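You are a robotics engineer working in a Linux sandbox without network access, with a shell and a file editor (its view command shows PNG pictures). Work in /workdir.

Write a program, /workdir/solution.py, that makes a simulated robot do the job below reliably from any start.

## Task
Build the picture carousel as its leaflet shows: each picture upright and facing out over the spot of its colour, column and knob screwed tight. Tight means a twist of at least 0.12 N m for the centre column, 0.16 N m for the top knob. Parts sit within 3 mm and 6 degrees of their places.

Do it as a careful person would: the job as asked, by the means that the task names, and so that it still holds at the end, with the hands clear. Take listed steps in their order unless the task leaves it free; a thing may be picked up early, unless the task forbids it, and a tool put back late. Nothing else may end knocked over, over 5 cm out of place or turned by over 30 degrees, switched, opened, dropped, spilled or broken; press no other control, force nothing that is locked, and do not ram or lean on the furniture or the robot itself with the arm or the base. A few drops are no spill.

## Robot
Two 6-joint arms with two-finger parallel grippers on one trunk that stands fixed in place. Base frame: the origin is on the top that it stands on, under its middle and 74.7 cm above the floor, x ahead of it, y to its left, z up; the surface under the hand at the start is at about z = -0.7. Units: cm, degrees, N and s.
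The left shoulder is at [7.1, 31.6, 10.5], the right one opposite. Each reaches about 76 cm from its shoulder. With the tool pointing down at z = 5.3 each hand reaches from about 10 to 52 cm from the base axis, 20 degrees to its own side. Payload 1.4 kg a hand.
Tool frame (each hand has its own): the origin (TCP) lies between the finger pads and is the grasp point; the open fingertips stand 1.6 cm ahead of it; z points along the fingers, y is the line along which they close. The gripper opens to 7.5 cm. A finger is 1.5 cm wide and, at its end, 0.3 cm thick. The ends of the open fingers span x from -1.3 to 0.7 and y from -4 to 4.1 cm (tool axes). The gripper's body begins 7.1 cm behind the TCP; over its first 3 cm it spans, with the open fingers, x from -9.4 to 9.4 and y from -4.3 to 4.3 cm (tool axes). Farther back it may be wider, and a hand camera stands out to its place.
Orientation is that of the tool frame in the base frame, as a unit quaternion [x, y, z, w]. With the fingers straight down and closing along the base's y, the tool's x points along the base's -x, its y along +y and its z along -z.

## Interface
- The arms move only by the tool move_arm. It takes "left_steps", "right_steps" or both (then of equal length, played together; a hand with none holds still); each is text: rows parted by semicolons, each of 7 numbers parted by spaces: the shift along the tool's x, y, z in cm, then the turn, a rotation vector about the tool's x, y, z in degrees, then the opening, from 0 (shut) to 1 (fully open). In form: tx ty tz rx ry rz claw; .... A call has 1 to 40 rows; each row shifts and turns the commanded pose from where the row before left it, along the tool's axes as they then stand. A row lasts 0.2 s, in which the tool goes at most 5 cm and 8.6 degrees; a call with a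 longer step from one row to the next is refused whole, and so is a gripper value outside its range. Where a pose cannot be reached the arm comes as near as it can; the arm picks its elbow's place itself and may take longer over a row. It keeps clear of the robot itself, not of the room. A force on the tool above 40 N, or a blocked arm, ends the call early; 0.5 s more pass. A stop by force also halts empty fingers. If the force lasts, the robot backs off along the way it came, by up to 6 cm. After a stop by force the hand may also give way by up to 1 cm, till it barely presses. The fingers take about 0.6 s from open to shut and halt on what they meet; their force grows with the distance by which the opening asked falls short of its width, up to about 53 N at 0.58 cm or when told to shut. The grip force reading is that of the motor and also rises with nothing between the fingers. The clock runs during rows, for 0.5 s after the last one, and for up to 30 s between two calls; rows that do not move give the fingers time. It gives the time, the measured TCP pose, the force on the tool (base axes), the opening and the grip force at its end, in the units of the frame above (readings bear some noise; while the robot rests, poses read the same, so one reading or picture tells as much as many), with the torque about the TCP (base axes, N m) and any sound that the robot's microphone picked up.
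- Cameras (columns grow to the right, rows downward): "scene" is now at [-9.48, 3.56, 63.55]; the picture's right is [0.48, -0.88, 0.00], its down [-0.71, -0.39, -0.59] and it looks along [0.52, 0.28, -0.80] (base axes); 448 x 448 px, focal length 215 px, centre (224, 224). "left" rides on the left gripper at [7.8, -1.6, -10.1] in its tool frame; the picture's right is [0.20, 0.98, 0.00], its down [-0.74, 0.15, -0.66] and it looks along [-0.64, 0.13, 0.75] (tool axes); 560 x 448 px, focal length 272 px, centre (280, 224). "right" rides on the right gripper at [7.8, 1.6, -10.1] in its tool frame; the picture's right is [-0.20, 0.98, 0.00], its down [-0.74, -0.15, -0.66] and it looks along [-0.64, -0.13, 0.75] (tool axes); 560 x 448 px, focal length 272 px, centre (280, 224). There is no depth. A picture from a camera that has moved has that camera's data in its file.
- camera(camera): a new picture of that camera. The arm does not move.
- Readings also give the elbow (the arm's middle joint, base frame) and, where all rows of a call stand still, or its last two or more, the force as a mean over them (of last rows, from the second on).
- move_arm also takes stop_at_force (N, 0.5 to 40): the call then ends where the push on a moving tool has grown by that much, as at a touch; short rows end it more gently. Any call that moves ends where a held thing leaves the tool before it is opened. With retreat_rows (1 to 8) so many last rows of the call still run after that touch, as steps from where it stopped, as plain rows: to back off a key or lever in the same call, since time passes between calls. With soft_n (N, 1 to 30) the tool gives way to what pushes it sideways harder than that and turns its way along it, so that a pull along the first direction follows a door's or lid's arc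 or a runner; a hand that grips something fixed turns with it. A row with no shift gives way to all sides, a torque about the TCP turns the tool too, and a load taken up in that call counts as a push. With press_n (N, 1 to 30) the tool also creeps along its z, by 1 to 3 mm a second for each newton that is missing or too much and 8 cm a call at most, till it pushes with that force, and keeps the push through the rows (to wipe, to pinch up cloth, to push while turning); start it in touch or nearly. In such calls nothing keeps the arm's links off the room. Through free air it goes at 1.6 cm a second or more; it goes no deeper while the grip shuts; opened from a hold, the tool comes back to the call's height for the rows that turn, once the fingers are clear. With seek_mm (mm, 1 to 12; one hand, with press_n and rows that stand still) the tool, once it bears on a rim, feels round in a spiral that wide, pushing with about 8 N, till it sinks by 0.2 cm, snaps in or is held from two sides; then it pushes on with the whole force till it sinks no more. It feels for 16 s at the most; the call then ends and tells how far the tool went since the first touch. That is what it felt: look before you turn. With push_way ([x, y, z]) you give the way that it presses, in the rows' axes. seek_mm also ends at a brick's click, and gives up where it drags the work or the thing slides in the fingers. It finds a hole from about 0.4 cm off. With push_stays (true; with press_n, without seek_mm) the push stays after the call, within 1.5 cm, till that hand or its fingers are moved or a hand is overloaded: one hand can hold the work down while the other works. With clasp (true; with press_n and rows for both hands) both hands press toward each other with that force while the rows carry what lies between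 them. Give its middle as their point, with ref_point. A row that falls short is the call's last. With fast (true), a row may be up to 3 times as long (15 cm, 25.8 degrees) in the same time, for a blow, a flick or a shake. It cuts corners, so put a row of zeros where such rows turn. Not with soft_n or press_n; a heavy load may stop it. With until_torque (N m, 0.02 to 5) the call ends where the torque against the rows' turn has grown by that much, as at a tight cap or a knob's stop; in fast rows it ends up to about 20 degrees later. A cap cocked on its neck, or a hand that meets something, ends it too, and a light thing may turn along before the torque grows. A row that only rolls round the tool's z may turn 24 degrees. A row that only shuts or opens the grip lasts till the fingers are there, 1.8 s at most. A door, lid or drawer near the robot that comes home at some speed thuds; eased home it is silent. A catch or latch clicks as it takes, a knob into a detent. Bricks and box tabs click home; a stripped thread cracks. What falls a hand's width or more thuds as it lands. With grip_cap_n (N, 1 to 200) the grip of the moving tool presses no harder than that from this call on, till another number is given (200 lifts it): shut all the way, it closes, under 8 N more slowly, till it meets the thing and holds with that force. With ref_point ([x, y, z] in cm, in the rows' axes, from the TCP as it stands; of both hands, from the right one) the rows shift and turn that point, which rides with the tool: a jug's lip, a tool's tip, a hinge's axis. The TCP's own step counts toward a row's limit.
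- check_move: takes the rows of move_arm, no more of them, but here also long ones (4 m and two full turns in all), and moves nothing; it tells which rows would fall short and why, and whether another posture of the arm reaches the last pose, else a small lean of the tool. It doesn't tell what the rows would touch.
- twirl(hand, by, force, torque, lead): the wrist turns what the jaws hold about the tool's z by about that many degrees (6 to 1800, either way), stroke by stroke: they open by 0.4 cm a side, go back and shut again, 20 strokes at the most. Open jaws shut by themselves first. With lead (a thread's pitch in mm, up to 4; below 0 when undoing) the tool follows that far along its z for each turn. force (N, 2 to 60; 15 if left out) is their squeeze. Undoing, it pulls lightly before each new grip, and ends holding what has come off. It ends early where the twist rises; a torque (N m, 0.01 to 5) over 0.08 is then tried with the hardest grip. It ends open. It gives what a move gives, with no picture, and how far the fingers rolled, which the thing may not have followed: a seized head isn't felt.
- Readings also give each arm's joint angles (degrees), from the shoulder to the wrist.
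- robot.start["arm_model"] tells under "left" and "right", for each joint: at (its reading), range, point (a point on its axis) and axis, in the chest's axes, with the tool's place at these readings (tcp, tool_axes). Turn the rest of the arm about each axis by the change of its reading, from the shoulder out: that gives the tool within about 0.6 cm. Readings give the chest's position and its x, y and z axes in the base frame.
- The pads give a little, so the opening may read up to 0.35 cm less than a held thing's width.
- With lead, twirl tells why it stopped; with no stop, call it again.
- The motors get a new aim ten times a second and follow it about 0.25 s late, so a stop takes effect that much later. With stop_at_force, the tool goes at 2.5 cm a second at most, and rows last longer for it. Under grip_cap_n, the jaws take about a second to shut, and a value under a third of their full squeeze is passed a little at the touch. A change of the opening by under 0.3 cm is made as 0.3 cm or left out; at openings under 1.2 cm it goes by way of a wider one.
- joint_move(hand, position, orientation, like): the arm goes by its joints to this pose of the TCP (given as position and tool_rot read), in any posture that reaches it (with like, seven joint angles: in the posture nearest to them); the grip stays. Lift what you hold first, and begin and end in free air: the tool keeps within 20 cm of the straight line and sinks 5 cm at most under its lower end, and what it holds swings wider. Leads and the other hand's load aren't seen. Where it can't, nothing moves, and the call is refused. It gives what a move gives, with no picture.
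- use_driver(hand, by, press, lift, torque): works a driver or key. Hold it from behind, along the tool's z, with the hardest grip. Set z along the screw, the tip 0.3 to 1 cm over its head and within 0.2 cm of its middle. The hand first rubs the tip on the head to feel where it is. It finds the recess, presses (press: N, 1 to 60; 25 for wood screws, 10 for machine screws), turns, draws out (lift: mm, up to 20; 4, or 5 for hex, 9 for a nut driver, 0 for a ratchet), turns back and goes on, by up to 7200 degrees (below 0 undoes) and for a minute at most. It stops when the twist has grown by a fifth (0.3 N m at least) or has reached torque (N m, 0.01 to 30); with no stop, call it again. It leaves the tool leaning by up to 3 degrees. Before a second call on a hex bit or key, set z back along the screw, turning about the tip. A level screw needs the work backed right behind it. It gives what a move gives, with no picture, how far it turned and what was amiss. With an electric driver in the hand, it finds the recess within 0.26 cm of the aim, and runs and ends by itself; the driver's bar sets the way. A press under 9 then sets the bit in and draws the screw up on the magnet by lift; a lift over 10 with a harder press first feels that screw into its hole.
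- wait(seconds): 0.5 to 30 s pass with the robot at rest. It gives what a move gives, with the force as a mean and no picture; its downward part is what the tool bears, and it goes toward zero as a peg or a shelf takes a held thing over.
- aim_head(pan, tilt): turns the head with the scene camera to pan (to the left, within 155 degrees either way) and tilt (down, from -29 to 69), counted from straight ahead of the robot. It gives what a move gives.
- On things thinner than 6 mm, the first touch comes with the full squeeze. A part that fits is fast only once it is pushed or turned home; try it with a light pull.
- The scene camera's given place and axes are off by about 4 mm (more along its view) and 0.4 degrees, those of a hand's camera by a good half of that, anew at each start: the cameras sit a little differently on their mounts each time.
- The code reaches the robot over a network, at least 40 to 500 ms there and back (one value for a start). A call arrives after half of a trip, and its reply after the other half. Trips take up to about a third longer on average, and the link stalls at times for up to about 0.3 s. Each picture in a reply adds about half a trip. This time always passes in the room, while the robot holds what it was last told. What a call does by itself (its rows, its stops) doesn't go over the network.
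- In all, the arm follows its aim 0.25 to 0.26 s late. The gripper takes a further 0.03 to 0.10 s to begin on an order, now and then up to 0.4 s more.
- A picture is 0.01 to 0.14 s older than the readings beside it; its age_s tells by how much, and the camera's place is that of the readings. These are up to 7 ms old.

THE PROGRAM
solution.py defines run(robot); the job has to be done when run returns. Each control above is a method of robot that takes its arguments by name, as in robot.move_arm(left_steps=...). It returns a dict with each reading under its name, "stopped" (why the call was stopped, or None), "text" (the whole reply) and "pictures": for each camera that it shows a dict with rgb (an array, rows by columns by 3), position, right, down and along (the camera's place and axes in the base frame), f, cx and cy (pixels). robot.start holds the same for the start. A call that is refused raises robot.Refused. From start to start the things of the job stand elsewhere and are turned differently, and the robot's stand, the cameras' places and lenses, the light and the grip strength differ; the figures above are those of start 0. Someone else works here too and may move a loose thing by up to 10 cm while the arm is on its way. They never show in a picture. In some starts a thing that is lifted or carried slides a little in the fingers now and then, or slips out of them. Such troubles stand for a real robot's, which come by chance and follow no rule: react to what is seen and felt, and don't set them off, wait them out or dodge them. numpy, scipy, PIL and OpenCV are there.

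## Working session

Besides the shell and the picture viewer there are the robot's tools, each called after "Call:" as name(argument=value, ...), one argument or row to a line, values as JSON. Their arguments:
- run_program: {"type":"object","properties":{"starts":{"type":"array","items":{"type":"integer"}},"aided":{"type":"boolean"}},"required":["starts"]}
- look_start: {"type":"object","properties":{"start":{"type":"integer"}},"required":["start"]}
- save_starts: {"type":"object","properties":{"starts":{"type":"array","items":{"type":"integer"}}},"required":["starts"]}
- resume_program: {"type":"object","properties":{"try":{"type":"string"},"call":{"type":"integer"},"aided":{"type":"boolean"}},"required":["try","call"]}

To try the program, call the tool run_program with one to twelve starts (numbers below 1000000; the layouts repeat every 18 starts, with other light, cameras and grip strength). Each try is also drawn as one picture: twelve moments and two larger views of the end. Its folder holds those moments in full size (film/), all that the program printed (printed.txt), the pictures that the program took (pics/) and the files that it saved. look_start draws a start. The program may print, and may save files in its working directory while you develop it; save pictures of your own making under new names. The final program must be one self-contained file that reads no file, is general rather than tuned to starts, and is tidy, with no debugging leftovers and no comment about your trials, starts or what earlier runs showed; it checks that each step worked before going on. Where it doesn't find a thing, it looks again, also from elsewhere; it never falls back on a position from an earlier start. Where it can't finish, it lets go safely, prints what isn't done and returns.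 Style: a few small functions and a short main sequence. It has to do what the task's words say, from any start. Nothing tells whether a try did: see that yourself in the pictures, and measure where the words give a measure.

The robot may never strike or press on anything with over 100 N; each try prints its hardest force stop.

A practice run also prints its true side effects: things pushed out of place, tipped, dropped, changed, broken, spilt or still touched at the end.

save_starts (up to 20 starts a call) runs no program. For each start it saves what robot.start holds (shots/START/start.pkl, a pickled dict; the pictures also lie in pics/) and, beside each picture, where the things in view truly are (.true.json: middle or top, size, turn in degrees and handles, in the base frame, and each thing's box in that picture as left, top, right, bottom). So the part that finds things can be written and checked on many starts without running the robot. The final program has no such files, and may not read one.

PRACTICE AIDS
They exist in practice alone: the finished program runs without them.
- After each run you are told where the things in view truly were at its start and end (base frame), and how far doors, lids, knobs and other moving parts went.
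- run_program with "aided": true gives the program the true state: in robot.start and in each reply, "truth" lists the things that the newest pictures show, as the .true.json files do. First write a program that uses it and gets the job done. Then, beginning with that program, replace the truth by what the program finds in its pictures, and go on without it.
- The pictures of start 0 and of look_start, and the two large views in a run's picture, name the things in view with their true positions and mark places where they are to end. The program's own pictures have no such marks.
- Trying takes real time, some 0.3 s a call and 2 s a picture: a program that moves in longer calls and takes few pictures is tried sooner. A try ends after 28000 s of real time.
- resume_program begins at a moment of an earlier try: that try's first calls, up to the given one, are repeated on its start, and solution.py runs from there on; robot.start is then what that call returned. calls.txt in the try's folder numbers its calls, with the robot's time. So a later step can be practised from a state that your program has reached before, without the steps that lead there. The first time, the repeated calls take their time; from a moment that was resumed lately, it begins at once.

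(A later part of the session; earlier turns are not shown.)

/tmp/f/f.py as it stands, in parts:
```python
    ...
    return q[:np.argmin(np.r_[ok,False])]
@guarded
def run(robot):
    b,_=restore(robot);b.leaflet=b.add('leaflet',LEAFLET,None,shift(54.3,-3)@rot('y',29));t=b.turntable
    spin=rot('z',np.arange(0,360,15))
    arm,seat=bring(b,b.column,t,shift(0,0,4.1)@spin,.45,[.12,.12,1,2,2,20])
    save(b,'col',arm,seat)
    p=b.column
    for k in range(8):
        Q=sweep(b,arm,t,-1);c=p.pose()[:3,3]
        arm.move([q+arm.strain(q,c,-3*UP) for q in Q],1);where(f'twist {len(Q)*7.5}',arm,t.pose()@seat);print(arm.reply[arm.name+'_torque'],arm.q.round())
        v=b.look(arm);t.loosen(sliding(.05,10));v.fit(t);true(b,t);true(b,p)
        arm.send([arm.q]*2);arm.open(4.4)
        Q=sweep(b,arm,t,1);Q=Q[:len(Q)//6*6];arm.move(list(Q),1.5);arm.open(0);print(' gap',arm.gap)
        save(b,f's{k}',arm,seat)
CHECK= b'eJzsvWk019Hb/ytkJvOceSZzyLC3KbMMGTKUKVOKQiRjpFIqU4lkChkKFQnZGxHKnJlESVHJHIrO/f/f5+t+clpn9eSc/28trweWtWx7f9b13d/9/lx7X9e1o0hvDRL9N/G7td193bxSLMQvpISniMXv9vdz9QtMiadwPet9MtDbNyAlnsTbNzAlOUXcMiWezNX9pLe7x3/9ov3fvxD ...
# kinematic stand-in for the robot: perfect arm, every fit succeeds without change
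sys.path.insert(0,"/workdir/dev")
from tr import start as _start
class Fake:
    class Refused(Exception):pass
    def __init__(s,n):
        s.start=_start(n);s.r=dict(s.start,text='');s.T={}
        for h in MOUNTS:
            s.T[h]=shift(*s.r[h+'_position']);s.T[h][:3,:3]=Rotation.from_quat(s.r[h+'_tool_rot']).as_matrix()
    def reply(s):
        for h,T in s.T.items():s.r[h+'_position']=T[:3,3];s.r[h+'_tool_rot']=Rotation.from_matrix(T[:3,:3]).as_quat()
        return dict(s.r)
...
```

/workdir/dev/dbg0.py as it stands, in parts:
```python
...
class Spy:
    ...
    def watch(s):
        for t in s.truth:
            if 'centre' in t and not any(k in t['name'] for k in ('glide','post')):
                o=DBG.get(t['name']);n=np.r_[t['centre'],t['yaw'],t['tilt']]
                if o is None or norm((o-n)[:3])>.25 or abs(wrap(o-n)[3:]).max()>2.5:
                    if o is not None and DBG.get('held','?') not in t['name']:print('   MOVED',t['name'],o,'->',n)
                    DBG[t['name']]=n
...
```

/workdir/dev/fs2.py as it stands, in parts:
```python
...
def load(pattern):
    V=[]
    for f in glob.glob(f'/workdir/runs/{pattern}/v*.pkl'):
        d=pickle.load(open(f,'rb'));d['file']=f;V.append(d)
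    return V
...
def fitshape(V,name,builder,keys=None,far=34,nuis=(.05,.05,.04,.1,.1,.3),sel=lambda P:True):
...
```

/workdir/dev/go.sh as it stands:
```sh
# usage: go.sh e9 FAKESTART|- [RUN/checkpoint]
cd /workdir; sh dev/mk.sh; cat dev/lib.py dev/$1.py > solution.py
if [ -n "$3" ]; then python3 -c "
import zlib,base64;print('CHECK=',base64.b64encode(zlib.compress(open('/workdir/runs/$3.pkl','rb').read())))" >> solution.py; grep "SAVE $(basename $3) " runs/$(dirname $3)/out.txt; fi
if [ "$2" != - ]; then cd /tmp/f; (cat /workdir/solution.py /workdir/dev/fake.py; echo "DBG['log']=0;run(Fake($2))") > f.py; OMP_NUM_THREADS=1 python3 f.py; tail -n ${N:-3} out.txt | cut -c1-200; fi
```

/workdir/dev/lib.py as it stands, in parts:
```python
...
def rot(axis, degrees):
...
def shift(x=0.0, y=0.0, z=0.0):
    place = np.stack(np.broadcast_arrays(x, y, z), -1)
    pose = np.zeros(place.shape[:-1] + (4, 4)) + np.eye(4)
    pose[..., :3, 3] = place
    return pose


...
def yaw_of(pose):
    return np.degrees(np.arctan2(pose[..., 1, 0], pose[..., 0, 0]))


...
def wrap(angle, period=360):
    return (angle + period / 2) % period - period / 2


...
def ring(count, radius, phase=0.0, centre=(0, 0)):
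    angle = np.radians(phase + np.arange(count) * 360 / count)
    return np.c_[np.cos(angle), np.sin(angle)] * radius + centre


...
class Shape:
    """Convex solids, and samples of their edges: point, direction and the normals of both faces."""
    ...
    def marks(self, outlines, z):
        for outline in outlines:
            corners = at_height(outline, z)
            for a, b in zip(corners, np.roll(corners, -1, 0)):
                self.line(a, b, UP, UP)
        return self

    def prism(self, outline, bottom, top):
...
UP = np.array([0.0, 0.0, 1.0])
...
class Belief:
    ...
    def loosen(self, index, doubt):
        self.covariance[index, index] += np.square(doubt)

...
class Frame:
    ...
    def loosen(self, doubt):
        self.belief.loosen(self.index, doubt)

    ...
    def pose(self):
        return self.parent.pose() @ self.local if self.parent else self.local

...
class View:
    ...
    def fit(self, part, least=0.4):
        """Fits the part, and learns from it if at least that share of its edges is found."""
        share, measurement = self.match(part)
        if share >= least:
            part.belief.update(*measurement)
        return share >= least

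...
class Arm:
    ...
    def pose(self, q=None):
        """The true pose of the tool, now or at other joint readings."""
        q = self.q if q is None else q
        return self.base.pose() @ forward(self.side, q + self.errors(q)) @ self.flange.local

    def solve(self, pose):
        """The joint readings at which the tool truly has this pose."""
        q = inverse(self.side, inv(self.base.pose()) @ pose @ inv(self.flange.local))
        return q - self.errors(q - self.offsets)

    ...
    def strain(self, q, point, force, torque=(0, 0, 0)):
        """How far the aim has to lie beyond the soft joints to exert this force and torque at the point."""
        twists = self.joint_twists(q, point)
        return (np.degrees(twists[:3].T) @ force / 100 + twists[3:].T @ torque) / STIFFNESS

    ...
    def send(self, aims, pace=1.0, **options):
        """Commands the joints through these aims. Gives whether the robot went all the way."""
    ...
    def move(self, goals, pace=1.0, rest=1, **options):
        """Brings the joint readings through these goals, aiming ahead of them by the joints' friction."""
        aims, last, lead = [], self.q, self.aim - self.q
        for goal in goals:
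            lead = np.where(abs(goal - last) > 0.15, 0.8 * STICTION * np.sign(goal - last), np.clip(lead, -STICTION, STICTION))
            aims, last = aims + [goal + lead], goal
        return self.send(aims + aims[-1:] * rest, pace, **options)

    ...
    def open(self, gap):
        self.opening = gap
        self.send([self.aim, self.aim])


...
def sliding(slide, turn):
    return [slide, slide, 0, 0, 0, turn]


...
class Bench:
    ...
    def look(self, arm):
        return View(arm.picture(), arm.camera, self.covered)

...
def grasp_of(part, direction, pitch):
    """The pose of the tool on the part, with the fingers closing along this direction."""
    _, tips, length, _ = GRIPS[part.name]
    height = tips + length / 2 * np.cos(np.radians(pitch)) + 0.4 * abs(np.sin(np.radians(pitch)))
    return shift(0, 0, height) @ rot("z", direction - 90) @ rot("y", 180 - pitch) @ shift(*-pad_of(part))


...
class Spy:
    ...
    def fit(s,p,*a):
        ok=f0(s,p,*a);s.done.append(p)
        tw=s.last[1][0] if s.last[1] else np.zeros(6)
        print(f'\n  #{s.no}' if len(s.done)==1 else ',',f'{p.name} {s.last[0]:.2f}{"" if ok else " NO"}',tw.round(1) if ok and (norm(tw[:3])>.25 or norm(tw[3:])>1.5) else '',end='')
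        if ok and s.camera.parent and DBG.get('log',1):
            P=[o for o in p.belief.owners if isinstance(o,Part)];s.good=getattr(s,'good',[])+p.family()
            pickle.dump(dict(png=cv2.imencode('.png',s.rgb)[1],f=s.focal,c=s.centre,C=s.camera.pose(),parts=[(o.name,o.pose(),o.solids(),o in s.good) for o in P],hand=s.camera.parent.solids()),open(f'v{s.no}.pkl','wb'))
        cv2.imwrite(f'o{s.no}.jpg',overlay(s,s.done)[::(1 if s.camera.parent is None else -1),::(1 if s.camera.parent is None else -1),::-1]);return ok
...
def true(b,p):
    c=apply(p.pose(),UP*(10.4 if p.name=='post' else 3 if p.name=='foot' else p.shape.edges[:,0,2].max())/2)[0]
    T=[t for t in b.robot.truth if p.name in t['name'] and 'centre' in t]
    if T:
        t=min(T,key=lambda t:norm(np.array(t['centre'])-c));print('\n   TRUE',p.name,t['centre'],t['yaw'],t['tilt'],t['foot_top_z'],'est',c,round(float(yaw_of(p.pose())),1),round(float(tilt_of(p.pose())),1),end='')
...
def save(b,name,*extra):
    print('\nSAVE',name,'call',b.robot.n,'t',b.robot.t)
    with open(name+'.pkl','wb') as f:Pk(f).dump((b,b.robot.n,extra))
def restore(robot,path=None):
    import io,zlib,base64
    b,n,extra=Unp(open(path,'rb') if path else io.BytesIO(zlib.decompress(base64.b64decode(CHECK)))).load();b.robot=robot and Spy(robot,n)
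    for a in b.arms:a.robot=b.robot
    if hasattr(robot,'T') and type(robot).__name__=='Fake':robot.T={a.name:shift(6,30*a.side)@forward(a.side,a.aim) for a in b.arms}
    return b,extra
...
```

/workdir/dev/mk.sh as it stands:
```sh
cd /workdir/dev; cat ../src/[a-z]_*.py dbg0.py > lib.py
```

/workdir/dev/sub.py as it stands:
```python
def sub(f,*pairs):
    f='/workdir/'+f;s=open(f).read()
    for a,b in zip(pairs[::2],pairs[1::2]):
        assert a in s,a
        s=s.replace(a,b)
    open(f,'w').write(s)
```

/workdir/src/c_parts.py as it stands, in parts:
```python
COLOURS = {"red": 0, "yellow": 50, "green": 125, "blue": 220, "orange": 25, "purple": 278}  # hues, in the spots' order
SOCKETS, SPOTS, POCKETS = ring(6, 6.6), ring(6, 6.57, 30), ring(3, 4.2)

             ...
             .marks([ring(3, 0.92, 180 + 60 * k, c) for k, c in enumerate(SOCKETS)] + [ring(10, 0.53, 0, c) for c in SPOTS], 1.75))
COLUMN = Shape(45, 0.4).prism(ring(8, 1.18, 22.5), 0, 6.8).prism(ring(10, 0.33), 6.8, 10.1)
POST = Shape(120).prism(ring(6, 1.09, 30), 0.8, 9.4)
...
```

```bash
cd /workdir; cat > dev/o.sh <<'E'
d=$(ls -d /workdir/runs/${1}* | tail -1); cut -c1-${W:-200} $d/out.txt | grep -v '^$'
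E
sh dev/o.sh
```

```text
PLAN column t=0 call=151 (0.14, 'left', 'pitch', 15, [3.0, 48.0, 51.0, 69.0, 85.0, -17.0], 0)   MOVED red wedge [ 29.6 -39.1   0.8   0.    0. ] -> [ 40.6 -39.2   0.8   0.    0. ]
  #0 column 0.69 [-0.4 -0.1 -0.1 -0.   0.2  2.4] [miss 5.4 J136] [miss 1.3 J356] [miss 0.4 J56]
  #1 column 0.70  [miss 0.6 J56]
  #2 column 0.68   pad h 6.09 part at [-0.02  0.  ] gap 2.11
  #3 column 0.68    MOVED red wedge [ 40.6 -39.2   0.8   0.    0. ] -> [ 29.6 -39.1   0.8   0.    0. ]
   MOVED red wedge [ 29.6 -39.1   0.8   0.    0. ] -> [ 40.6 -39.2   0.8   0.    0. ]
  #4 column 0.57 , turntable 0.81  [miss 5.5 J136]   MOVED red wedge [ 40.6 -39.2   0.8   0.    0. ] -> [ 29.6 -39.1   0.8   0.    0. ]
   MOVED red wedge [ 29.6 -39.1   0.8   0.    0. ] -> [ 40.6 -39.2   0.8   0.    0. ]
 [miss 4.5 J35]   MOVED red wedge [ 40.6 -39.2   0.8   0.    0. ] -> [ 29.6 -39.1   0.8   0.    0. ]
   MOVED red wedge [ 29.6 -39.1   0.8   0.    0. ] -> [ 40.6 -39.2   0.8   0.    0. ]
 [miss 3.2 J36]   MOVED red wedge [ 40.6 -39.2   0.8   0.    0. ] -> [ 29.6 -39.1   0.8   0.    0. ]
   MOVED red wedge [ 29.6 -39.1   0.8   0.    0. ] -> [ 40.6 -39.2   0.8   0.    0. ]
 [miss 2.5 J36]   MOVED red wedge [ 40.6 -39.2   0.8   0.    0. ] -> [ 29.6 -39.1   0.8   0.    0. ]
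   MOVED red wedge [ 29.6 -39.1   0.8   0.    0. ] -> [ 40.6 -39.2   0.8   0.    0. ]
 [miss 0.3 J6]   MOVED red wedge [ 40.6 -39.2   0.8   0.    0. ] -> [ 29.6 -39.1   0.8   0.    0. ]
   MOVED red wedge [ 29.6 -39.1   0.8   0.    0. ] -> [ 40.6 -39.2   0.8   0.    0. ]
  #5 column 0.56 , turntable 0.80  [miss 0.2 J6]
   TRUE column [19.9, -3.2, 12.0] -157.0 2 [6.8, 17.2] est [19.84 -3.23 12.84] -66.5 1.5
   TRUE turntable [19.8, -3.1, 3.9] -67.0 0 [1.6, 6.1] est [19.86 -3.27  4.52] -66.9 0.1
   hover [ 0.08 -0.03  1.4  -0.1  -1.48  0.45] F [0.2, -0.5, 0.9] lag [ 0.1  0.9  1.  -0.8  0.5  0.8]   MOVED red wedge [ 40.6 -39.2   0.8   0.    0. ] -> [ 29.6 -39.1   0.8   0.    0. ]
   MOVED red wedge [ 29.6 -39.1   0.8   0.    0. ] -> [ 40.6 -39.2   0.8   0.    0. ]
   dip [-0.16 -0.05  0.24 -0.09  0.48  0.76] F [-0.7, 3.2, 6.2] lag [ 0.1  1.9  0.7 -0.8  0.4  0.5]   MOVED red wedge [ 40.6 -39.2   0.8   0.    0. ] -> [ 29.6 -39.1   0.8   0.    0. ]
   MOVED red wedge [ 29.6 -39.1   0.8   0.    0. ] -> [ 40.6 -39.2   0.8   0.    0. ]
   shake [-0.14  0.    0.24 -0.04  0.43  0.85] F [-1.6, 2.8, 4.7] lag [0.1 2.  0.7 0.  0.  0. ]   MOVED red wedge [ 40.6 -39.2   0.8   0.    0. ] -> [ 29.6 -39.1   0.8   0.    0. ]
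   MOVED red wedge [ 29.6 -39.1   0.8   0.    0. ] -> [ 40.6 -39.2   0.8   0.    0. ]
   press [-0.12 -0.03  0.26 -0.12  0.48  0.87] F [0.9, 1.2, 6.5] lag [ 0.   1.3  1.4  0.5  0.1 -0. ]   MOVED red wedge [ 40.6 -39.2   0.8   0.    0. ] -> [ 29.6 -39.1   0.8   0.    0. ]
   MOVED red wedge [ 29.6 -39.1   0.8   0.    0. ] -> [ 40.6 -39.2   0.8   0.    0. ]
  #6 turntable 0.81 
   TRUE column [19.8, -3.2, 10.9] -156.0 0 [5.7, 16.1] est [19.81 -3.21 11.72] -66.1 0.5
   TRUE turntable [19.8, -3.1, 3.9] -67.0 0 [1.6, 6.2] est [19.88 -3.3   4.52] -67.0 0.1
SAVE col call 176 t 335.9
   MOVED red wedge [ 40.6 -39.2   0.8   0.    0. ] -> [ 29.6 -39.1   0.8   0.    0. ]
   MOVED red wedge [ 29.6 -39.1   0.8   0.    0. ] -> [ 40.6 -39.2   0.8   0.    0. ]
   twist 90.0 [ -0.05   0.1    0.28   0.83   1.07 -88.73] F [-2.8, 3.6, 1.4] lag [-0.3  1.7 -0.3  1.  -1.  -1.4][-0.12, -0.03, 0.07] [ 65.  20.  79.  84.  75. -90.]
   MOVED red wedge [ 40.6 -39.2   0.8   0.    0. ] -> [ 29.6 -39.1   0.8   0.    0. ]
   MOVED red wedge [ 29.6 -39.1   0.8   0.    0. ] -> [ 40.6 -39.2   0.8   0.    0. ]
  #7 turntable 0.78 
   TRUE turntable [19.8, -3.1, 3.9] -68.0 1 [1.5, 6.3] est [19.83 -3.29  4.52] -67.9 0.1
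   TRUE column [19.6, -3.2, 10.9] 114.0 1 [5.7, 16.1] est [19.85 -3.28 11.67] -156.2 1.0   MOVED red wedge [ 40.6 -39.2   0.8   0.    0. ] -> [ 29.6 -39.1   0.8   0.    0. ]
   MOVED red wedge [ 29.6 -39.1   0.8   0.    0. ] -> [ 40.6 -39.2   0.8   0.    0. ]
   MOVED red wedge [ 40.6 -39.2   0.8   0.    0. ] -> [ 29.6 -39.1   0.8   0.    0. ]
   MOVED red wedge [ 29.6 -39.1   0.8   0.    0. ] -> [ 40.6 -39.2   0.8   0.    0. ]
   MOVED red wedge [ 40.6 -39.2   0.8   0.    0. ] -> [ 29.6 -39.1   0.8   0.    0. ]
   MOVED red wedge [ 29.6 -39.1   0.8   0.    0. ] -> [ 40.6 -39.2   0.8   0.    0. ]
   MOVED red wedge [ 40.6 -39.2   0.8   0.    0. ] -> [ 29.6 -39.1   0.8   0.    0. ]
   MOVED red wedge [ 29.6 -39.1   0.8   0.    0. ] -> [ 40.6 -39.2   0.8   0.    0. ]
 gap 2.11
SAVE s0 call 182 t 349.6
   MOVED turntable [ 19.8  -3.1   3.9 -67.    0. ] -> [ 19.8  -3.1   3.9 -72.    2. ]
   MOVED red wedge [ 40.6 -39.2   0.8   0.    0. ] -> [ 29.6 -39.1   0.8   0.    0. ]
   MOVED red wedge [ 29.6 -39.1   0.8   0.    0. ] -> [ 40.6 -39.2   0.8   0.    0. ]
   twist 180.0 [ -0.01  -0.08   0.24   1.42   1.75 -87.45] F [-2.1, 4.2, 0.2] lag [-0.2  1.4 -0.   0.6 -1.4 -1.5][-0.14, -0.06, 0.08] [ 66.  20.  79.  84.  76. -89.]
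   MOVED red wedge [ 40.6 -39.2   0.8   0.    0. ] -> [ 29.6 -39.1   0.8   0.    0. ]
   MOVED red wedge [ 29.6 -39.1   0.8   0.    0. ] -> [ 40.6 -39.2   0.8   0.    0. ]
  #8 turntable 0.75 [-0.   0.   0.   0.5  0.1 -4.1]
   TRUE turntable [19.8, -3.1, 3.9] -72.0 2 [1.4, 6.4] est [19.77 -3.3   4.52] -72.0 0.1
   TRUE column [19.6, -3.2, 10.9] -67.0 2 [5.7, 16.1] est [19.62 -3.39 11.62] -155.7 1.9   MOVED red wedge [ 40.6 -39.2   0.8   0.    0. ] -> [ 29.6 -39.1   0.8   0.    0. ]
   MOVED red wedge [ 29.6 -39.1   0.8   0.    0. ] -> [ 40.6 -39.2   0.8   0.    0. ]
   MOVED red wedge [ 40.6 -39.2   0.8   0.    0. ] -> [ 29.6 -39.1   0.8   0.    0. ]
   MOVED red wedge [ 29.6 -39.1   0.8   0.    0. ] -> [ 40.6 -39.2   0.8   0.    0. ]
   MOVED red wedge [ 40.6 -39.2   0.8   0.    0. ] -> [ 29.6 -39.1   0.8   0.    0. ]
   MOVED red wedge [ 29.6 -39.1   0.8   0.    0. ] -> [ 40.6 -39.2   0.8   0.    0. ]
   MOVED red wedge [ 40.6 -39.2   0.8   0.    0. ] -> [ 29.6 -39.1   0.8   0.    0. ]
   MOVED red wedge [ 29.6 -39.1   0.8   0.    0. ] -> [ 40.6 -39.2   0.8   0.    0. ]
 gap 2.11
SAVE s1 call 188 t 365.6
   MOVED red wedge [ 40.6 -39.2   0.8   0.    0. ] -> [ 29.6 -39.1   0.8   0.    0. ]
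   MOVED red wedge [ 29.6 -39.1   0.8   0.    0. ] -> [ 40.6 -39.2   0.8   0.    0. ]
   twist 180.0 [  0.01   0.38   0.19   2.23   2.19 -82.97] F [-2.1, 4.8, 0.4] lag [-0.   1.8 -0.6  1.  -1.2 -1.6][-0.24, -0.03, 0.06] [ 66.  20.  80.  83.  77. -88.]
   MOVED red wedge [ 40.6 -39.2   0.8   0.    0. ] -> [ 29.6 -39.1   0.8   0.    0. ]
   MOVED red wedge [ 29.6 -39.1   0.8   0.    0. ] -> [ 40.6 -39.2   0.8   0.    0. ]
  #9 turntable 0.73 [-0.   0.   0.   0.6  0.1 -2.5]
   TRUE turntable [19.8, -3.1, 3.9] -74.0 2 [1.4, 6.5] est [19.73 -3.31  4.52] -74.5 0.0
   TRUE column [19.6, -3.3, 10.8] 113.0 2 [5.6, 16.0] est [19.89 -3.28 11.6 ] -155.6 2.8   MOVED red wedge [ 40.6 -39.2   0.8   0.    0. ] -> [ 29.6 -39.1   0.8   0.    0. ]
   MOVED red wedge [ 29.6 -39.1   0.8   0.    0. ] -> [ 40.6 -39.2   0.8   0.    0. ]
   MOVED red wedge [ 40.6 -39.2   0.8   0.    0. ] -> [ 29.6 -39.1   0.8   0.    0. ]
   MOVED red wedge [ 29.6 -39.1   0.8   0.    0. ] -> [ 40.6 -39.2   0.8   0.    0. ]
   MOVED red wedge [ 40.6 -39.2   0.8   0.    0. ] -> [ 29.6 -39.1   0.8   0.    0. ]
   MOVED red wedge [ 29.6 -39.1   0.8   0.    0. ] -> [ 40.6 -39.2   0.8   0.    0. ]
   MOVED red wedge [ 40.6 -39.2   0.8   0.    0. ] -> [ 29.6 -39.1   0.8   0.    0. ]
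   MOVED red wedge [ 29.6 -39.1   0.8   0.    0. ] -> [ 40.6 -39.2   0.8   0.    0. ]
 gap 2.11
SAVE s2 call 194 t 381.7
   MOVED turntable [ 19.8  -3.1   3.9 -72.    2. ] -> [ 19.8  -3.1   3.9 -77.    2. ]
   MOVED red wedge [ 40.6 -39.2   0.8   0.    0. ] -> [ 29.6 -39.1   0.8   0.    0. ]
   MOVED red wedge [ 29.6 -39.1   0.8   0.    0. ] -> [ 40.6 -39.2   0.8   0.    0. ]
   twist 180.0 [ -0.08   0.85   0.09   2.53   3.11 -80.38] F [-1.9, 3.4, 0.4] lag [-0.2  1.4 -0.1  0.6 -0.9 -1.5][-0.17, -0.02, 0.07] [ 65.  20.  80.  83.  78. -88.]
   MOVED red wedge [ 40.6 -39.2   0.8   0.    0. ] -> [ 29.6 -39.1   0.8   0.    0. ]
   MOVED red wedge [ 29.6 -39.1   0.8   0.    0. ] -> [ 40.6 -39.2   0.8   0.    0. ]
  #10 turntable 0.73 [-0.   0.1 -0.   0.4  0.1 -2.5]
   TRUE turntable [19.8, -3.1, 3.9] -77.0 2 [1.4, 6.5] est [19.75 -3.32  4.52] -77.0 0.0
   TRUE column [19.6, -3.3, 10.8] -66.0 2 [5.5, 16.0] est [20.23 -3.13 11.49] -155.3 3.6   MOVED red wedge [ 40.6 -39.2   0.8   0.    0. ] -> [ 29.6 -39.1   0.8   0.    0. ]
   MOVED red wedge [ 29.6 -39.1   0.8   0.    0. ] -> [ 40.6 -39.2   0.8   0.    0. ]
   MOVED red wedge [ 40.6 -39.2   0.8   0.    0. ] -> [ 29.6 -39.1   0.8   0.    0. ]
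   MOVED red wedge [ 29.6 -39.1   0.8   0.    0. ] -> [ 40.6 -39.2   0.8   0.    0. ]
   MOVED red wedge [ 40.6 -39.2   0.8   0.    0. ] -> [ 29.6 -39.1   0.8   0.    0. ]
   MOVED red wedge [ 29.6 -39.1   0.8   0.    0. ] -> [ 40.6 -39.2   0.8   0.    0. ]
   MOVED red wedge [ 40.6 -39.2   0.8   0.    0. ] -> [ 29.6 -39.1   0.8   0.    0. ]
   MOVED red wedge [ 29.6 -39.1   0.8   0.    0. ] -> [ 40.6 -39.2   0.8   0.    0. ]
 gap 2.09
SAVE s3 call 200 t 397.9
   MOVED turntable [ 19.8  -3.1   3.9 -77.    2. ] -> [ 19.8  -3.1   3.9 -80.    1. ]
   MOVED red wedge [ 40.6 -39.2   0.8   0.    0. ] -> [ 29.6 -39.1   0.8   0.    0. ]
   MOVED red wedge [ 29.6 -39.1   0.8   0.    0. ] -> [ 40.6 -39.2   0.8   0.    0. ]
   twist 180.0 [ -0.24   1.17  -0.05   2.88   3.59 -77.39] F [-1.7, 3.8, 0.4] lag [-0.3  1.7 -0.6  1.  -0.6 -1.8][-0.17, 0.0, 0.05] [ 65.  20.  80.  83.  79. -88.]
   MOVED red wedge [ 40.6 -39.2   0.8   0.    0. ] -> [ 29.6 -39.1   0.8   0.    0. ]
   MOVED red wedge [ 29.6 -39.1   0.8   0.    0. ] -> [ 40.6 -39.2   0.8   0.    0. ]
  #11 turntable 0.78 [-0.   0.  -0.   0.2  0.  -3. ]
   TRUE turntable [19.8, -3.1, 3.9] -80.0 1 [1.5, 6.3] est [19.75 -3.31  4.52] -80.0 0.0
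   TRUE column [19.7, -3.2, 10.7] 115.0 1 [5.5, 15.9] est [20.57 -2.95 11.39] -154.8 4.4   MOVED red wedge [ 40.6 -39.2   0.8   0.    0. ] -> [ 29.6 -39.1   0.8   0.    0. ]
   MOVED red wedge [ 29.6 -39.1   0.8   0.    0. ] -> [ 40.6 -39.2   0.8   0.    0. ]
   MOVED red wedge [ 40.6 -39.2   0.8   0.    0. ] -> [ 29.6 -39.1   0.8   0.    0. ]
   MOVED red wedge [ 29.6 -39.1   0.8   0.    0. ] -> [ 40.6 -39.2   0.8   0.    0. ]
   MOVED red wedge [ 40.6 -39.2   0.8   0.    0. ] -> [ 29.6 -39.1   0.8   0.    0. ]
   MOVED red wedge [ 29.6 -39.1   0.8   0.    0. ] -> [ 40.6 -39.2   0.8   0.    0. ]
   MOVED red wedge [ 40.6 -39.2   0.8   0.    0. ] -> [ 29.6 -39.1   0.8   0.    0. ]
   MOVED red wedge [ 29.6 -39.1   0.8   0.    0. ] -> [ 40.6 -39.2   0.8   0.    0. ]
 gap 2.09
SAVE s4 call 206 t 414.0
   MOVED red wedge [ 40.6 -39.2   0.8   0.    0. ] -> [ 29.6 -39.1   0.8   0.    0. ]
   MOVED red wedge [ 29.6 -39.1   0.8   0.    0. ] -> [ 40.6 -39.2   0.8   0.    0. ]
   twist 180.0 [ -0.32   1.33  -0.13   2.96   3.91 -73.35] F [-1.8, 4.1, 1.4] lag [ 0.2  1.5 -0.2  0.7 -0.2 -1.5][-0.21, 0.03, 0.06] [ 65.  20.  80.  82.  79. -87.]
   MOVED red wedge [ 40.6 -39.2   0.8   0.    0. ] -> [ 29.6 -39.1   0.8   0.    0. ]
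   MOVED red wedge [ 29.6 -39.1   0.8   0.    0. ] -> [ 40.6 -39.2   0.8   0.    0. ]
  #12 turntable 0.80 [-0.   0.1 -0.   0.2  0.1 -2.2]
   TRUE turntable [19.8, -3.1, 3.9] -82.0 1 [1.5, 6.4] est [19.76 -3.31  4.52] -82.2 0.1
   TRUE column [19.7, -3.2, 10.6] -65.0 1 [5.4, 15.8] est [20.65 -2.94 11.25] -153.9 4.7   MOVED red wedge [ 40.6 -39.2   0.8   0.    0. ] -> [ 29.6 -39.1   0.8   0.    0. ]
   MOVED red wedge [ 29.6 -39.1   0.8   0.    0. ] -> [ 40.6 -39.2   0.8   0.    0. ]
   MOVED red wedge [ 40.6 -39.2   0.8   0.    0. ] -> [ 29.6 -39.1   0.8   0.    0. ]
   MOVED red wedge [ 29.6 -39.1   0.8   0.    0. ] -> [ 40.6 -39.2   0.8   0.    0. ]
   MOVED red wedge [ 40.6 -39.2   0.8   0.    0. ] -> [ 29.6 -39.1   0.8   0.    0. ]
   MOVED red wedge [ 29.6 -39.1   0.8   0.    0. ] -> [ 40.6 -39.2   0.8   0.    0. ]
   MOVED red wedge [ 40.6 -39.2   0.8   0.    0. ] -> [ 29.6 -39.1   0.8   0.    0. ]
   MOVED red wedge [ 29.6 -39.1   0.8   0.    0. ] -> [ 40.6 -39.2   0.8   0.    0. ]
 gap 2.11
SAVE s5 call 212 t 430.1
   MOVED turntable [ 19.8  -3.1   3.9 -80.    1. ] -> [ 19.8  -3.1   3.9 -86.    1. ]
   MOVED red wedge [ 40.6 -39.2   0.8   0.    0. ] -> [ 29.6 -39.1   0.8   0.    0. ]
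   MOVED red wedge [ 29.6 -39.1   0.8   0.    0. ] -> [ 40.6 -39.2   0.8   0.    0. ]
   twist 180.0 [ -0.41   1.36  -0.27   2.92   4.29 -70.31] F [-1.5, 4.6, 0.7] lag [ 0.3  1.5 -0.2  0.7 -0.2 -1.7][-0.22, 0.0, 0.04] [ 66.  20.  81.  82.  80. -86.]
   MOVED red wedge [ 40.6 -39.2   0.8   0.    0. ] -> [ 29.6 -39.1   0.8   0.    0. ]
   MOVED red wedge [ 29.6 -39.1   0.8   0.    0. ] -> [ 40.6 -39.2   0.8   0.    0. ]
  #13 turntable 0.78 [-0.   0.1 -0.   0.1  0.2 -3.7]
   TRUE turntable [19.8, -3.1, 3.9] -86.0 1 [1.4, 6.4] est [19.8  -3.33  4.52] -85.9 0.1
   TRUE column [19.7, -3.2, 10.6] 116.0 1 [5.4, 15.8] est [20.72 -2.92 11.13] -152.9 5.0   MOVED red wedge [ 40.6 -39.2   0.8   0.    0. ] -> [ 29.6 -39.1   0.8   0.    0. ]
   MOVED red wedge [ 29.6 -39.1   0.8   0.    0. ] -> [ 40.6 -39.2   0.8   0.    0. ]
   MOVED red wedge [ 40.6 -39.2   0.8   0.    0. ] -> [ 29.6 -39.1   0.8   0.    0. ]
   MOVED red wedge [ 29.6 -39.1   0.8   0.    0. ] -> [ 40.6 -39.2   0.8   0.    0. ]
   MOVED red wedge [ 40.6 -39.2   0.8   0.    0. ] -> [ 29.6 -39.1   0.8   0.    0. ]
   MOVED red wedge [ 29.6 -39.1   0.8   0.    0. ] -> [ 40.6 -39.2   0.8   0.    0. ]
   MOVED red wedge [ 40.6 -39.2   0.8   0.    0. ] -> [ 29.6 -39.1   0.8   0.    0. ]
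   MOVED red wedge [ 29.6 -39.1   0.8   0.    0. ] -> [ 40.6 -39.2   0.8   0.    0. ]
 gap 2.09
SAVE s6 call 218 t 446.1
   MOVED red wedge [ 40.6 -39.2   0.8   0.    0. ] -> [ 29.6 -39.1   0.8   0.    0. ]
   MOVED red wedge [ 29.6 -39.1   0.8   0.    0. ] -> [ 40.6 -39.2   0.8   0.    0. ]
   twist 180.0 [ -0.73   1.72  -0.4    3.27   5.7  -66.12] F [-1.3, 4.1, 1.2] lag [-0.2  1.3 -0.   0.4 -1.1 -1.8][-0.2, -0.01, 0.01] [ 65.  20.  81.  82.  81. -85.]
   MOVED red wedge [ 40.6 -39.2   0.8   0.    0. ] -> [ 29.6 -39.1   0.8   0.    0. ]
   MOVED red wedge [ 29.6 -39.1   0.8   0.    0. ] -> [ 40.6 -39.2   0.8   0.    0. ]
  #14 turntable 0.79 [-0.  -0.1 -0.1 -0.3  0.2 -2.1]
   TRUE turntable [19.8, -3.1, 3.9] -88.0 1 [1.6, 6.2] est [19.8  -3.37  4.52] -88.0 0.1
   TRUE column [19.8, -3.2, 10.5] -63.0 1 [5.3, 15.7] est [21.06 -2.77 10.97] -152.4 6.5   MOVED red wedge [ 40.6 -39.2   0.8   0.    0. ] -> [ 29.6 -39.1   0.8   0.    0. ]
   MOVED red wedge [ 29.6 -39.1   0.8   0.    0. ] -> [ 40.6 -39.2   0.8   0.    0. ]
   MOVED red wedge [ 40.6 -39.2   0.8   0.    0. ] -> [ 29.6 -39.1   0.8   0.    0. ]
   MOVED red wedge [ 29.6 -39.1   0.8   0.    0. ] -> [ 40.6 -39.2   0.8   0.    0. ]
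   MOVED red wedge [ 40.6 -39.2   0.8   0.    0. ] -> [ 29.6 -39.1   0.8   0.    0. ]
   MOVED red wedge [ 29.6 -39.1   0.8   0.    0. ] -> [ 40.6 -39.2   0.8   0.    0. ]
   MOVED red wedge [ 40.6 -39.2   0.8   0.    0. ] -> [ 29.6 -39.1   0.8   0.    0. ]
   MOVED red wedge [ 29.6 -39.1   0.8   0.    0. ] -> [ 40.6 -39.2   0.8   0.    0. ]
 gap 2.03
SAVE s7 call 224 t 462.0
```

```bash
cd /workdir/dev && cat > /tmp/s.py <<'E'
from sub import sub
sub('dev/dbg0.py',"('glide','post')):","('glide','post')) and any(k in t['name'] for k in ('carousel','turnt','small','rack','tray','collar','knob','column')):")
E
PYTHONPATH=. python3 /tmp/s.py; cat > o.sh <<'E'
d=$(ls -d /workdir/runs/${1}* | tail -1); cut -c1-${W:-200} $d/out.txt | grep -v '^$' | grep -Ev "${V:-zzzz}" | tail -c ${C:-7000}
E
cat fs2.py
```

```text
from lib import *
import glob,inspect
def load(pattern):
    V=[]
    for f in glob.glob(f'/workdir/runs/{pattern}/v*.pkl'):
        d=pickle.load(open(f,'rb'));d['file']=f;V.append(d)
    return V
def mkview(d):
    if 'v' not in d:
        e=View.edges_across;View.edges_across=lambda s,a:0
        d['v']=View(dict(rgb=cv2.imdecode(d['png'],1),f=d['f'],cx=d['c'][0]+.5,cy=d['c'][1]+.5),None,None);View.edges_across=e
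        d['v'].dx=d['v'].dx;d['v'].rgb=None
    return d['v']
def fitshape(V,name,builder,keys=None,far=34,nuis=(.05,.05,.04,.1,.1,.3),sel=lambda P:True):
    init={k:v.default for k,v in inspect.signature(builder).parameters.items()}
    keys=keys or list(init);x=np.array([init[k] for k in keys],float);n=len(keys)
    mk=lambda x:builder(**{**init,**dict(zip(keys,x))})
    for span in (5,3,2,2):
        S=mk(x);E0=S.edges;dE=[];cnt=0;sh=[]
        for e in np.eye(n):
            E1=mk(x+e*1e-6).edges;s=1e-6
            if E1.shape!=E0.shape:E1=mk(x-e*1e-6).edges;s=-1e-6
            dE.append((E1[:,0]-E0[:,0])/s if E1.shape==E0.shape else 0*E0[:,0])
        A=np.eye(n)*.5;b=np.zeros(n)
        for d in V:
          for i,(nm,P,_,good) in enumerate(d['parts']):
            C=d['C']
            if nm!=name or not good or norm(C[:3,3]-P[:3,3])>far or not sel(P):continue
            v=mkview(d);E=moved(P,E0);T=inv(C)@P
            sight=unit(C[:3,3]-E[:,0]);f=(E[:,2:]*sight[:,None]).sum(2)>0;bend=(E[:,2]*E[:,3]).sum(1)
            u,ac=v.trace(T,E0);so=np.concatenate([d['hand'],S.solids@inv(P)]+[p[2] for j,p in enumerate(d['parts']) if j!=i])
            ok=np.where((bend>.8)&(bend<.9999),f[:,0]!=f[:,1],f.any(1))&(u>5).all(1)&(u<[554,442]).all(1)&~hidden(E[:,0],C[:3,3],so)
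            if ok.sum()<10:continue
            ac=unit(ac[ok]);g,w=v.snap(u[ok],ac,span);sh.append((w*np.exp(-g**2/1.5)).mean());w=w/(1+(g*3/span)**2);cnt+=1
            J=np.array([((v.project(apply(T,E0[ok,0]+q[ok]*1e-3))-u[ok])*ac).sum(1)/1e-3 for q in dE]).T
            K=v.motion(T,E0[ok])*nuis;W=np.diag(w/.25);W=W-W@K@inv(np.eye(6)+K.T@W@K)@K.T@W
            A+=J.T@W@J;b+=J.T@W@g
        x+=np.linalg.solve(A,b)
    print(name,cnt,f'share {np.mean(sh):.2f}',' '.join(f'{k}={v:.3f}~{s:.2f}' for k,v,s in zip(keys,x,np.sqrt(np.diag(inv(A))))))
def rounded(a,b,r):
    return np.concatenate([ring(12,r,90*k,c)[:4] for k,c in enumerate(oblong(a-2*r,b-2*r))])
if __name__=='__main__':
    V=load(sys.argv[1])
    fitshape(V,'foot',lambda R=6.,top=2.,rs=4.2,hole=.755,piv=.4,ph=2.9,bot=0.:Shape(120).prism(ring(48,R),bot,top).prism(ring(10,piv),top,ph).marks([ring(14,hole,0,c) for c in ring(3,rs)],top))
    fitshape(V,'tray',lambda a=8.3,b=21.8,h=.75,x=0.,y=0.,r=.8:Shape(180,.8).marks([rounded(a,b,r)+[x,y]],h))
    fitshape(V,'post rack',lambda a=9.9,b=14.8,h=1.4,x=0.,y=0.,bot=0.:Shape(180,.8).prism(oblong(a,b)+[x,y],bot,h),far=45)
    fitshape(V,'picture rack',lambda a=16.,b=17.,h=1.4,x=0.,y=0.,bot=0.:Shape(180,.8).prism(oblong(a,b)+[x,y],bot,h))
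    fitshape(V,'picture',lambda a=5.6,b=.3,h=8.6,x=0.,y=0.:Shape(180,.8).prism(oblong(a,b)+[x,y],0,h))
    fitshape(V,'glide',lambda r=.68,h=1.1,bot=0.:Shape(0).prism(ring(14,r),bot,h),far=20)
    fitshape(V,'collar',lambda r=1.09,h=.9,bot=0.,hole=.42:Shape(0).prism(ring(20,r),bot,h).marks([ring(10,hole)],h),far=25)
    fitshape(V,'knob',lambda r=1.3,h=1.95,bot=0.,y=0.:Shape(0).prism(ring(24,r,0,(0,y)),bot,h),far=30)
    fitshape(V,'roof',lambda R=8.3,h=.6,hub=1.48,top=1.8,hole=.39,rs=6.62,bot=0.:Shape(60).prism(ring(6,R),bot,h).prism(ring(24,hub),h,top).marks([ring(10,hole,0,c) for c in ring(6,rs)],h))
    fitshape(V,'turntable',lambda R=8.3,h=1.4,hub=1.39,top=3.2,stud=4.25,tri=.92,rs=6.62,sp=.53,rp=6.58,bot=0.:Shape(60).prism(ring(6,R),bot,h).prism(ring(24,hub),h,top).prism(ring(10,.33),top,stud).marks([ring(3,tri,180+60*k,c) for k,c in enumerate(ring(6,rs))]+[ring(10,sp,0,c) for c in ring(6,rp,30)],h))
```

```bash
cd /workdir/dev && sh mk.sh && cat > /tmp/a.py <<'E'
from fs2 import *
V=load('02[0-2]*')
fitshape(V,'column',lambda r=1.18,h=6.8,s=.33,top=10.1,bot=0.:Shape(45,.4).prism(ring(8,r,22.5),bot,h).prism(ring(10,s),h,top),far=25)
fitshape(V,'turntable',lambda R=8.3,h=1.75,hub=1.39,top=3.5,stud=4.45,tri=.92,rs=6.6,sp=.53,rp=6.57,bot=0.:Shape(60).prism(ring(6,R),bot,h).prism(ring(24,hub),h,top).prism(ring(10,.33),top,stud).marks([ring(3,tri,180+60*k,c) for k,c in enumerate(ring(6,rs))]+[ring(10,sp,0,c) for c in ring(6,rp,30)],h))
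fitshape(V,'roof',lambda R=8.3,h=.6,hub=1.48,top=1.8,hole=.39,rs=6.62,bot=0.:Shape(60).prism(ring(6,R),bot,h).prism(ring(24,hub),h,top).marks([ring(10,hole,0,c) for c in ring(6,rs)],h))
fitshape(V,'post',lambda r=1.09,h=9.4:Shape(120).prism(ring(6,r,30),.8,h))
ims=[]
for n,(x0,x1,y0,y1) in ((3,(230,330,110,370)),(5,(230,330,110,370)),(6,(230,330,110,370)),(14,(230,330,110,370))):
    im=cv2.imdecode(pickle.load(open(f'/workdir/runs/022_start10/v{n}.pkl','rb'))['png'],1)[::-1,::-1,::-1][y0:y1,x0:x1]
    ims.append(cv2.resize((255*(im/255)**.65).astype(np.uint8),None,fx=3.5,fy=3.5,interpolation=cv2.INTER_CUBIC))
cv2.imwrite('/workdir/v/m.png',np.hstack(ims))
E
PYTHONPATH=. python3 /tmp/a.py
```

```text
Traceback (most recent call last):
  File "/tmp/a.py", line 1, in <module>
    from fs2 import *
  File "/workdir/dev/fs2.py", line 1, in <module>
    from lib import *
  File "/workdir/dev/lib.py", line 7, in <module>
    import cv2
ModuleNotFoundError: No module named 'cv2'
```

View /workdir/v/m.png

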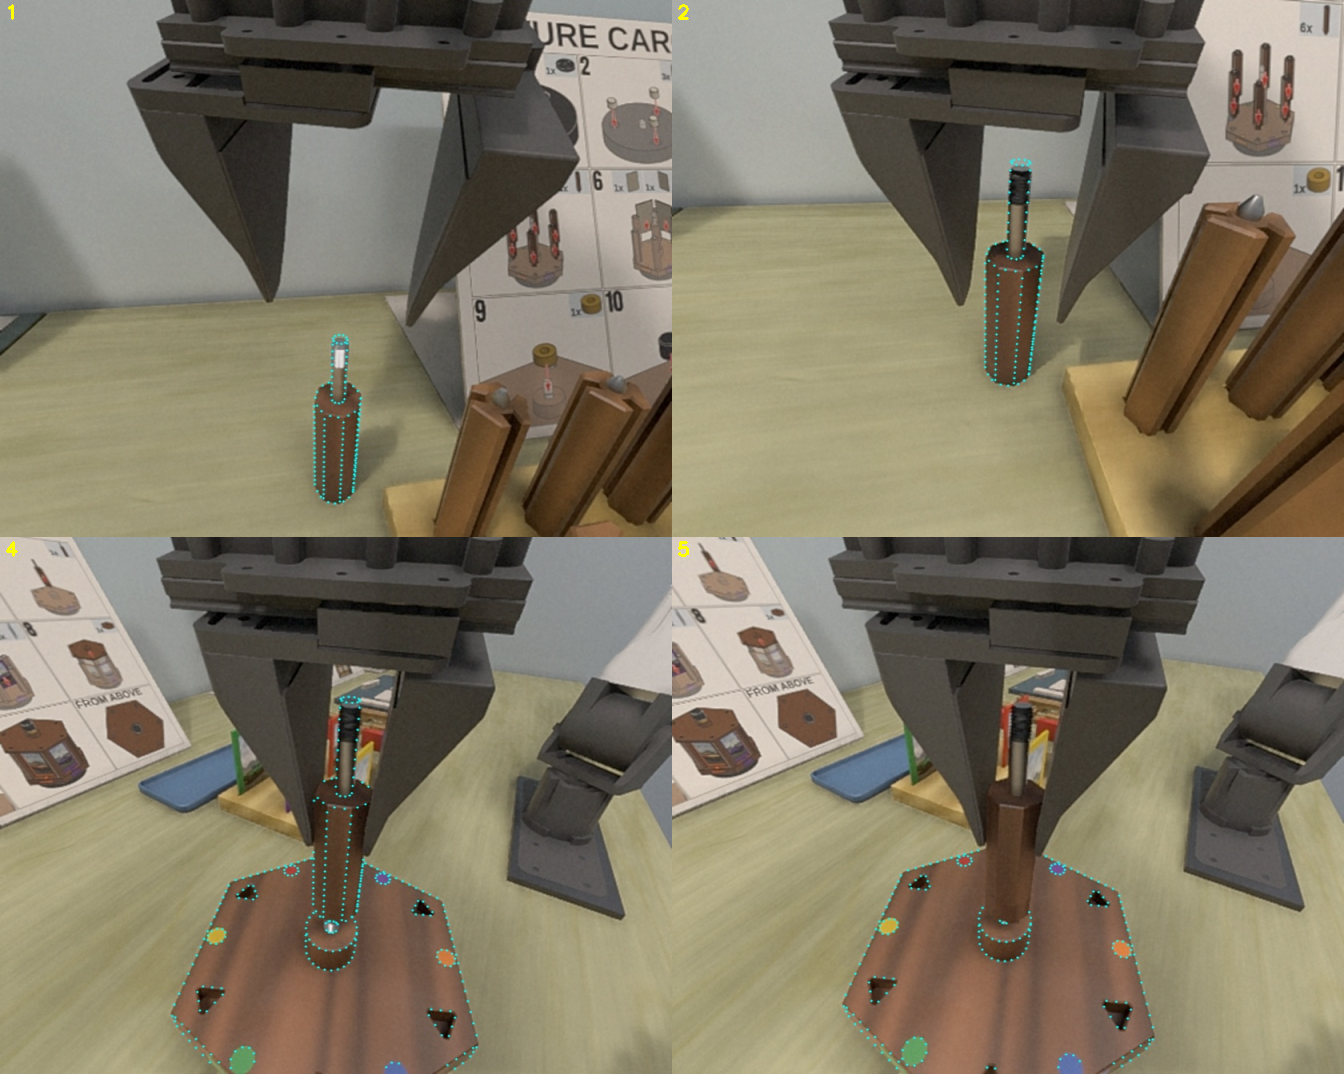

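```bash
cd /workdir/dev && python3 - < /tmp/a.py
```

```text
column 11 share 0.67 r=1.171~0.00 h=6.777~0.02 s=0.371~0.00 top=10.131~0.02 bot=-0.034~0.03
turntable 33 share 0.77 R=8.291~0.01 h=1.742~0.01 hub=1.385~0.00 top=3.508~0.01 stud=4.462~0.01 tri=0.925~0.00 rs=6.617~0.00 sp=0.530~0.00 rp=6.569~0.00 bot=0.018~0.01
roof 5 share 0.85 R=8.292~0.01 h=0.567~0.03 hub=1.489~0.00 top=1.806~0.03 hole=0.387~0.00 rs=6.603~0.01 bot=0.059~0.03
post 2 share 0.73 r=1.096~0.01 h=9.652~0.33
```

View /workdir/v/m.png

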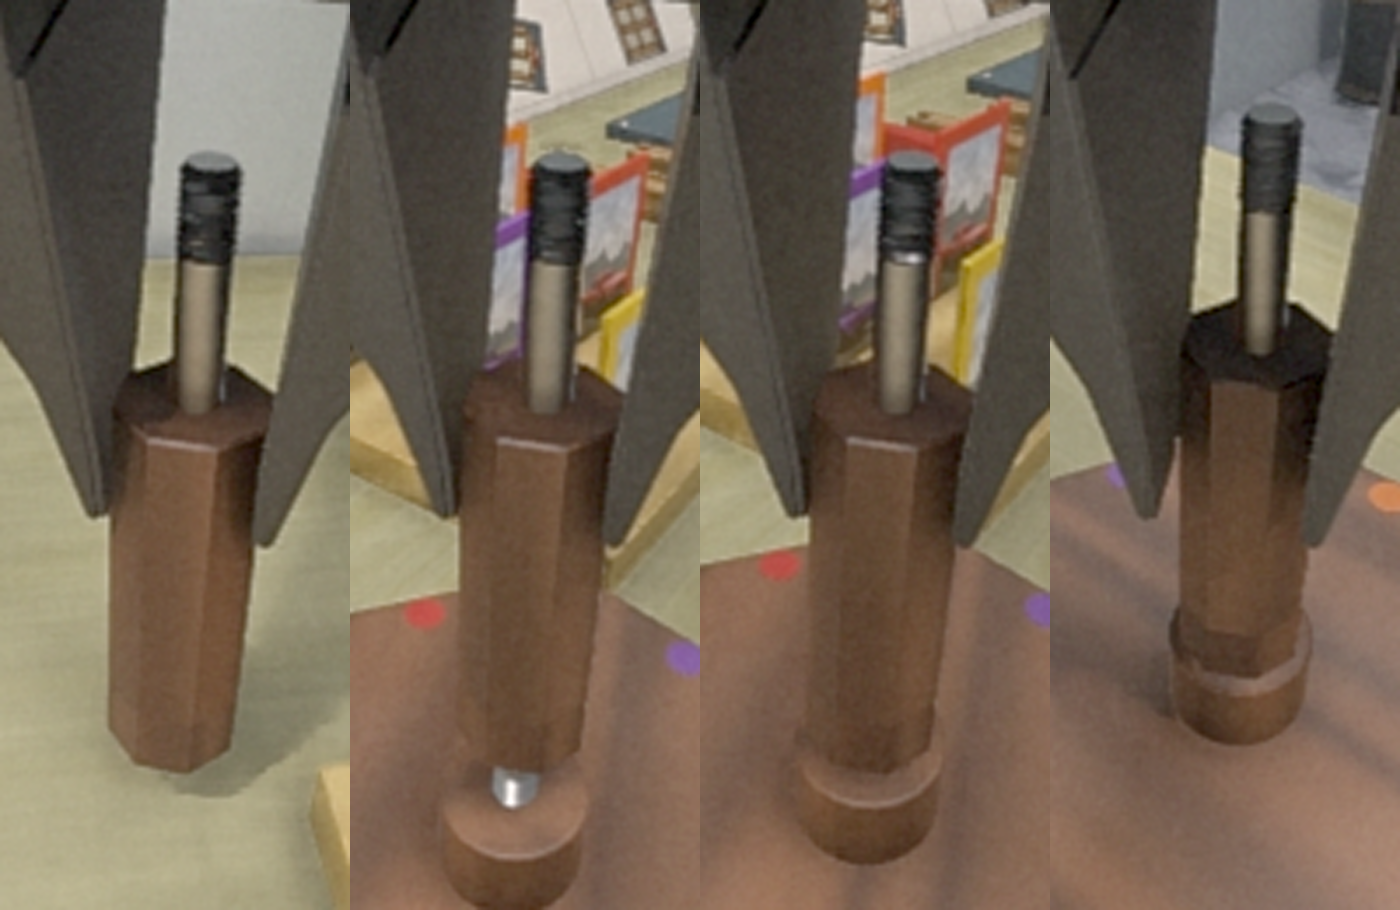

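```bash
cd /workdir/dev && python3 - <<'E'
from fs2 import *
V=load('02[1-2]*')
fitshape(V,'column',lambda r=1.19,h=6.95,s=.37,top=10.37,bot=0.:Shape(45,.4).prism(ring(8,r,22.5),bot,h).prism(ring(10,s),h,top),['r','h','s'],far=25,nuis=(.4,.4,.4,1,1,3))
E
```

```text
column 11 share 0.63 r=1.171~0.00 h=6.798~0.01 s=0.369~0.00
```

```bash
cd /workdir/dev && python3 - <<'E'
from sub import sub
sub('src/c_parts.py','prism(ring(8, 1.18, 22.5), 0, 6.8).prism(ring(10, 0.33), 6.8, 10.1)','prism(ring(8, 1.2, 22.5), 0, 6.98).prism(ring(10, 0.38), 6.98, 10.38)','ring(6, 6.6), ring(6, 6.57','ring(6, 6.61), ring(6, 6.57')
open('/workdir/dev/e11.py','w').write('''
@guarded
def run(robot):
    b,(arm,seat)=restore(robot);t=b.turntable;p=b.column
    c=t.pose()[:3,3];g=grasp_of(p,0,15)
    a0=yaw_of(arm.pose()@inv(g))
    Q=arm.solve(shift(*c)@shift(0,0,3.7)@rot('z',a0-np.arange(0,181,7.5))@g)
    def back():
        arm.send([arm.q]*2);arm.open(4.4);i=norm(Q-arm.q,axis=1).argmin();arm.move(Q[i::-1],1.5);arm.open(0);print(' gap',arm.gap,end='')
    def show(f):print('\\n',f,arm.reply[arm.name+'_contact_force'],arm.reply[arm.name+'_torque'],(arm.aim-arm.q).round(1),round(yaw_of(arm.pose()@inv(g)),1),end='')
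    for k in range(8):
        y=yaw_of(t.pose())
        arm.move([q+arm.strain(q,c,-3*UP) for q in Q],1)
        v=b.look(arm);t.loosen(sliding(.05,20));v.fit(t);true(b,t);true(b,p)
        back()
        if k and abs(wrap([x for x in b.robot.truth if x['name']=='turntable'][0]['yaw']-y))>15:break
    save(b,'down',arm,seat,Q,g)
    for f in (2,10,18,26):
        for i in (4,8,12):
            arm.move([q+arm.strain(q,c,-f*UP) for q in Q[i-4:i+1]],.6);show(f)
        v=b.look(arm);true(b,t);true(b,p)
        back()
''')
E
sh go.sh e11 - 022_start10/s7
```

```text
SAVE s7 call 224 t 462.0
```

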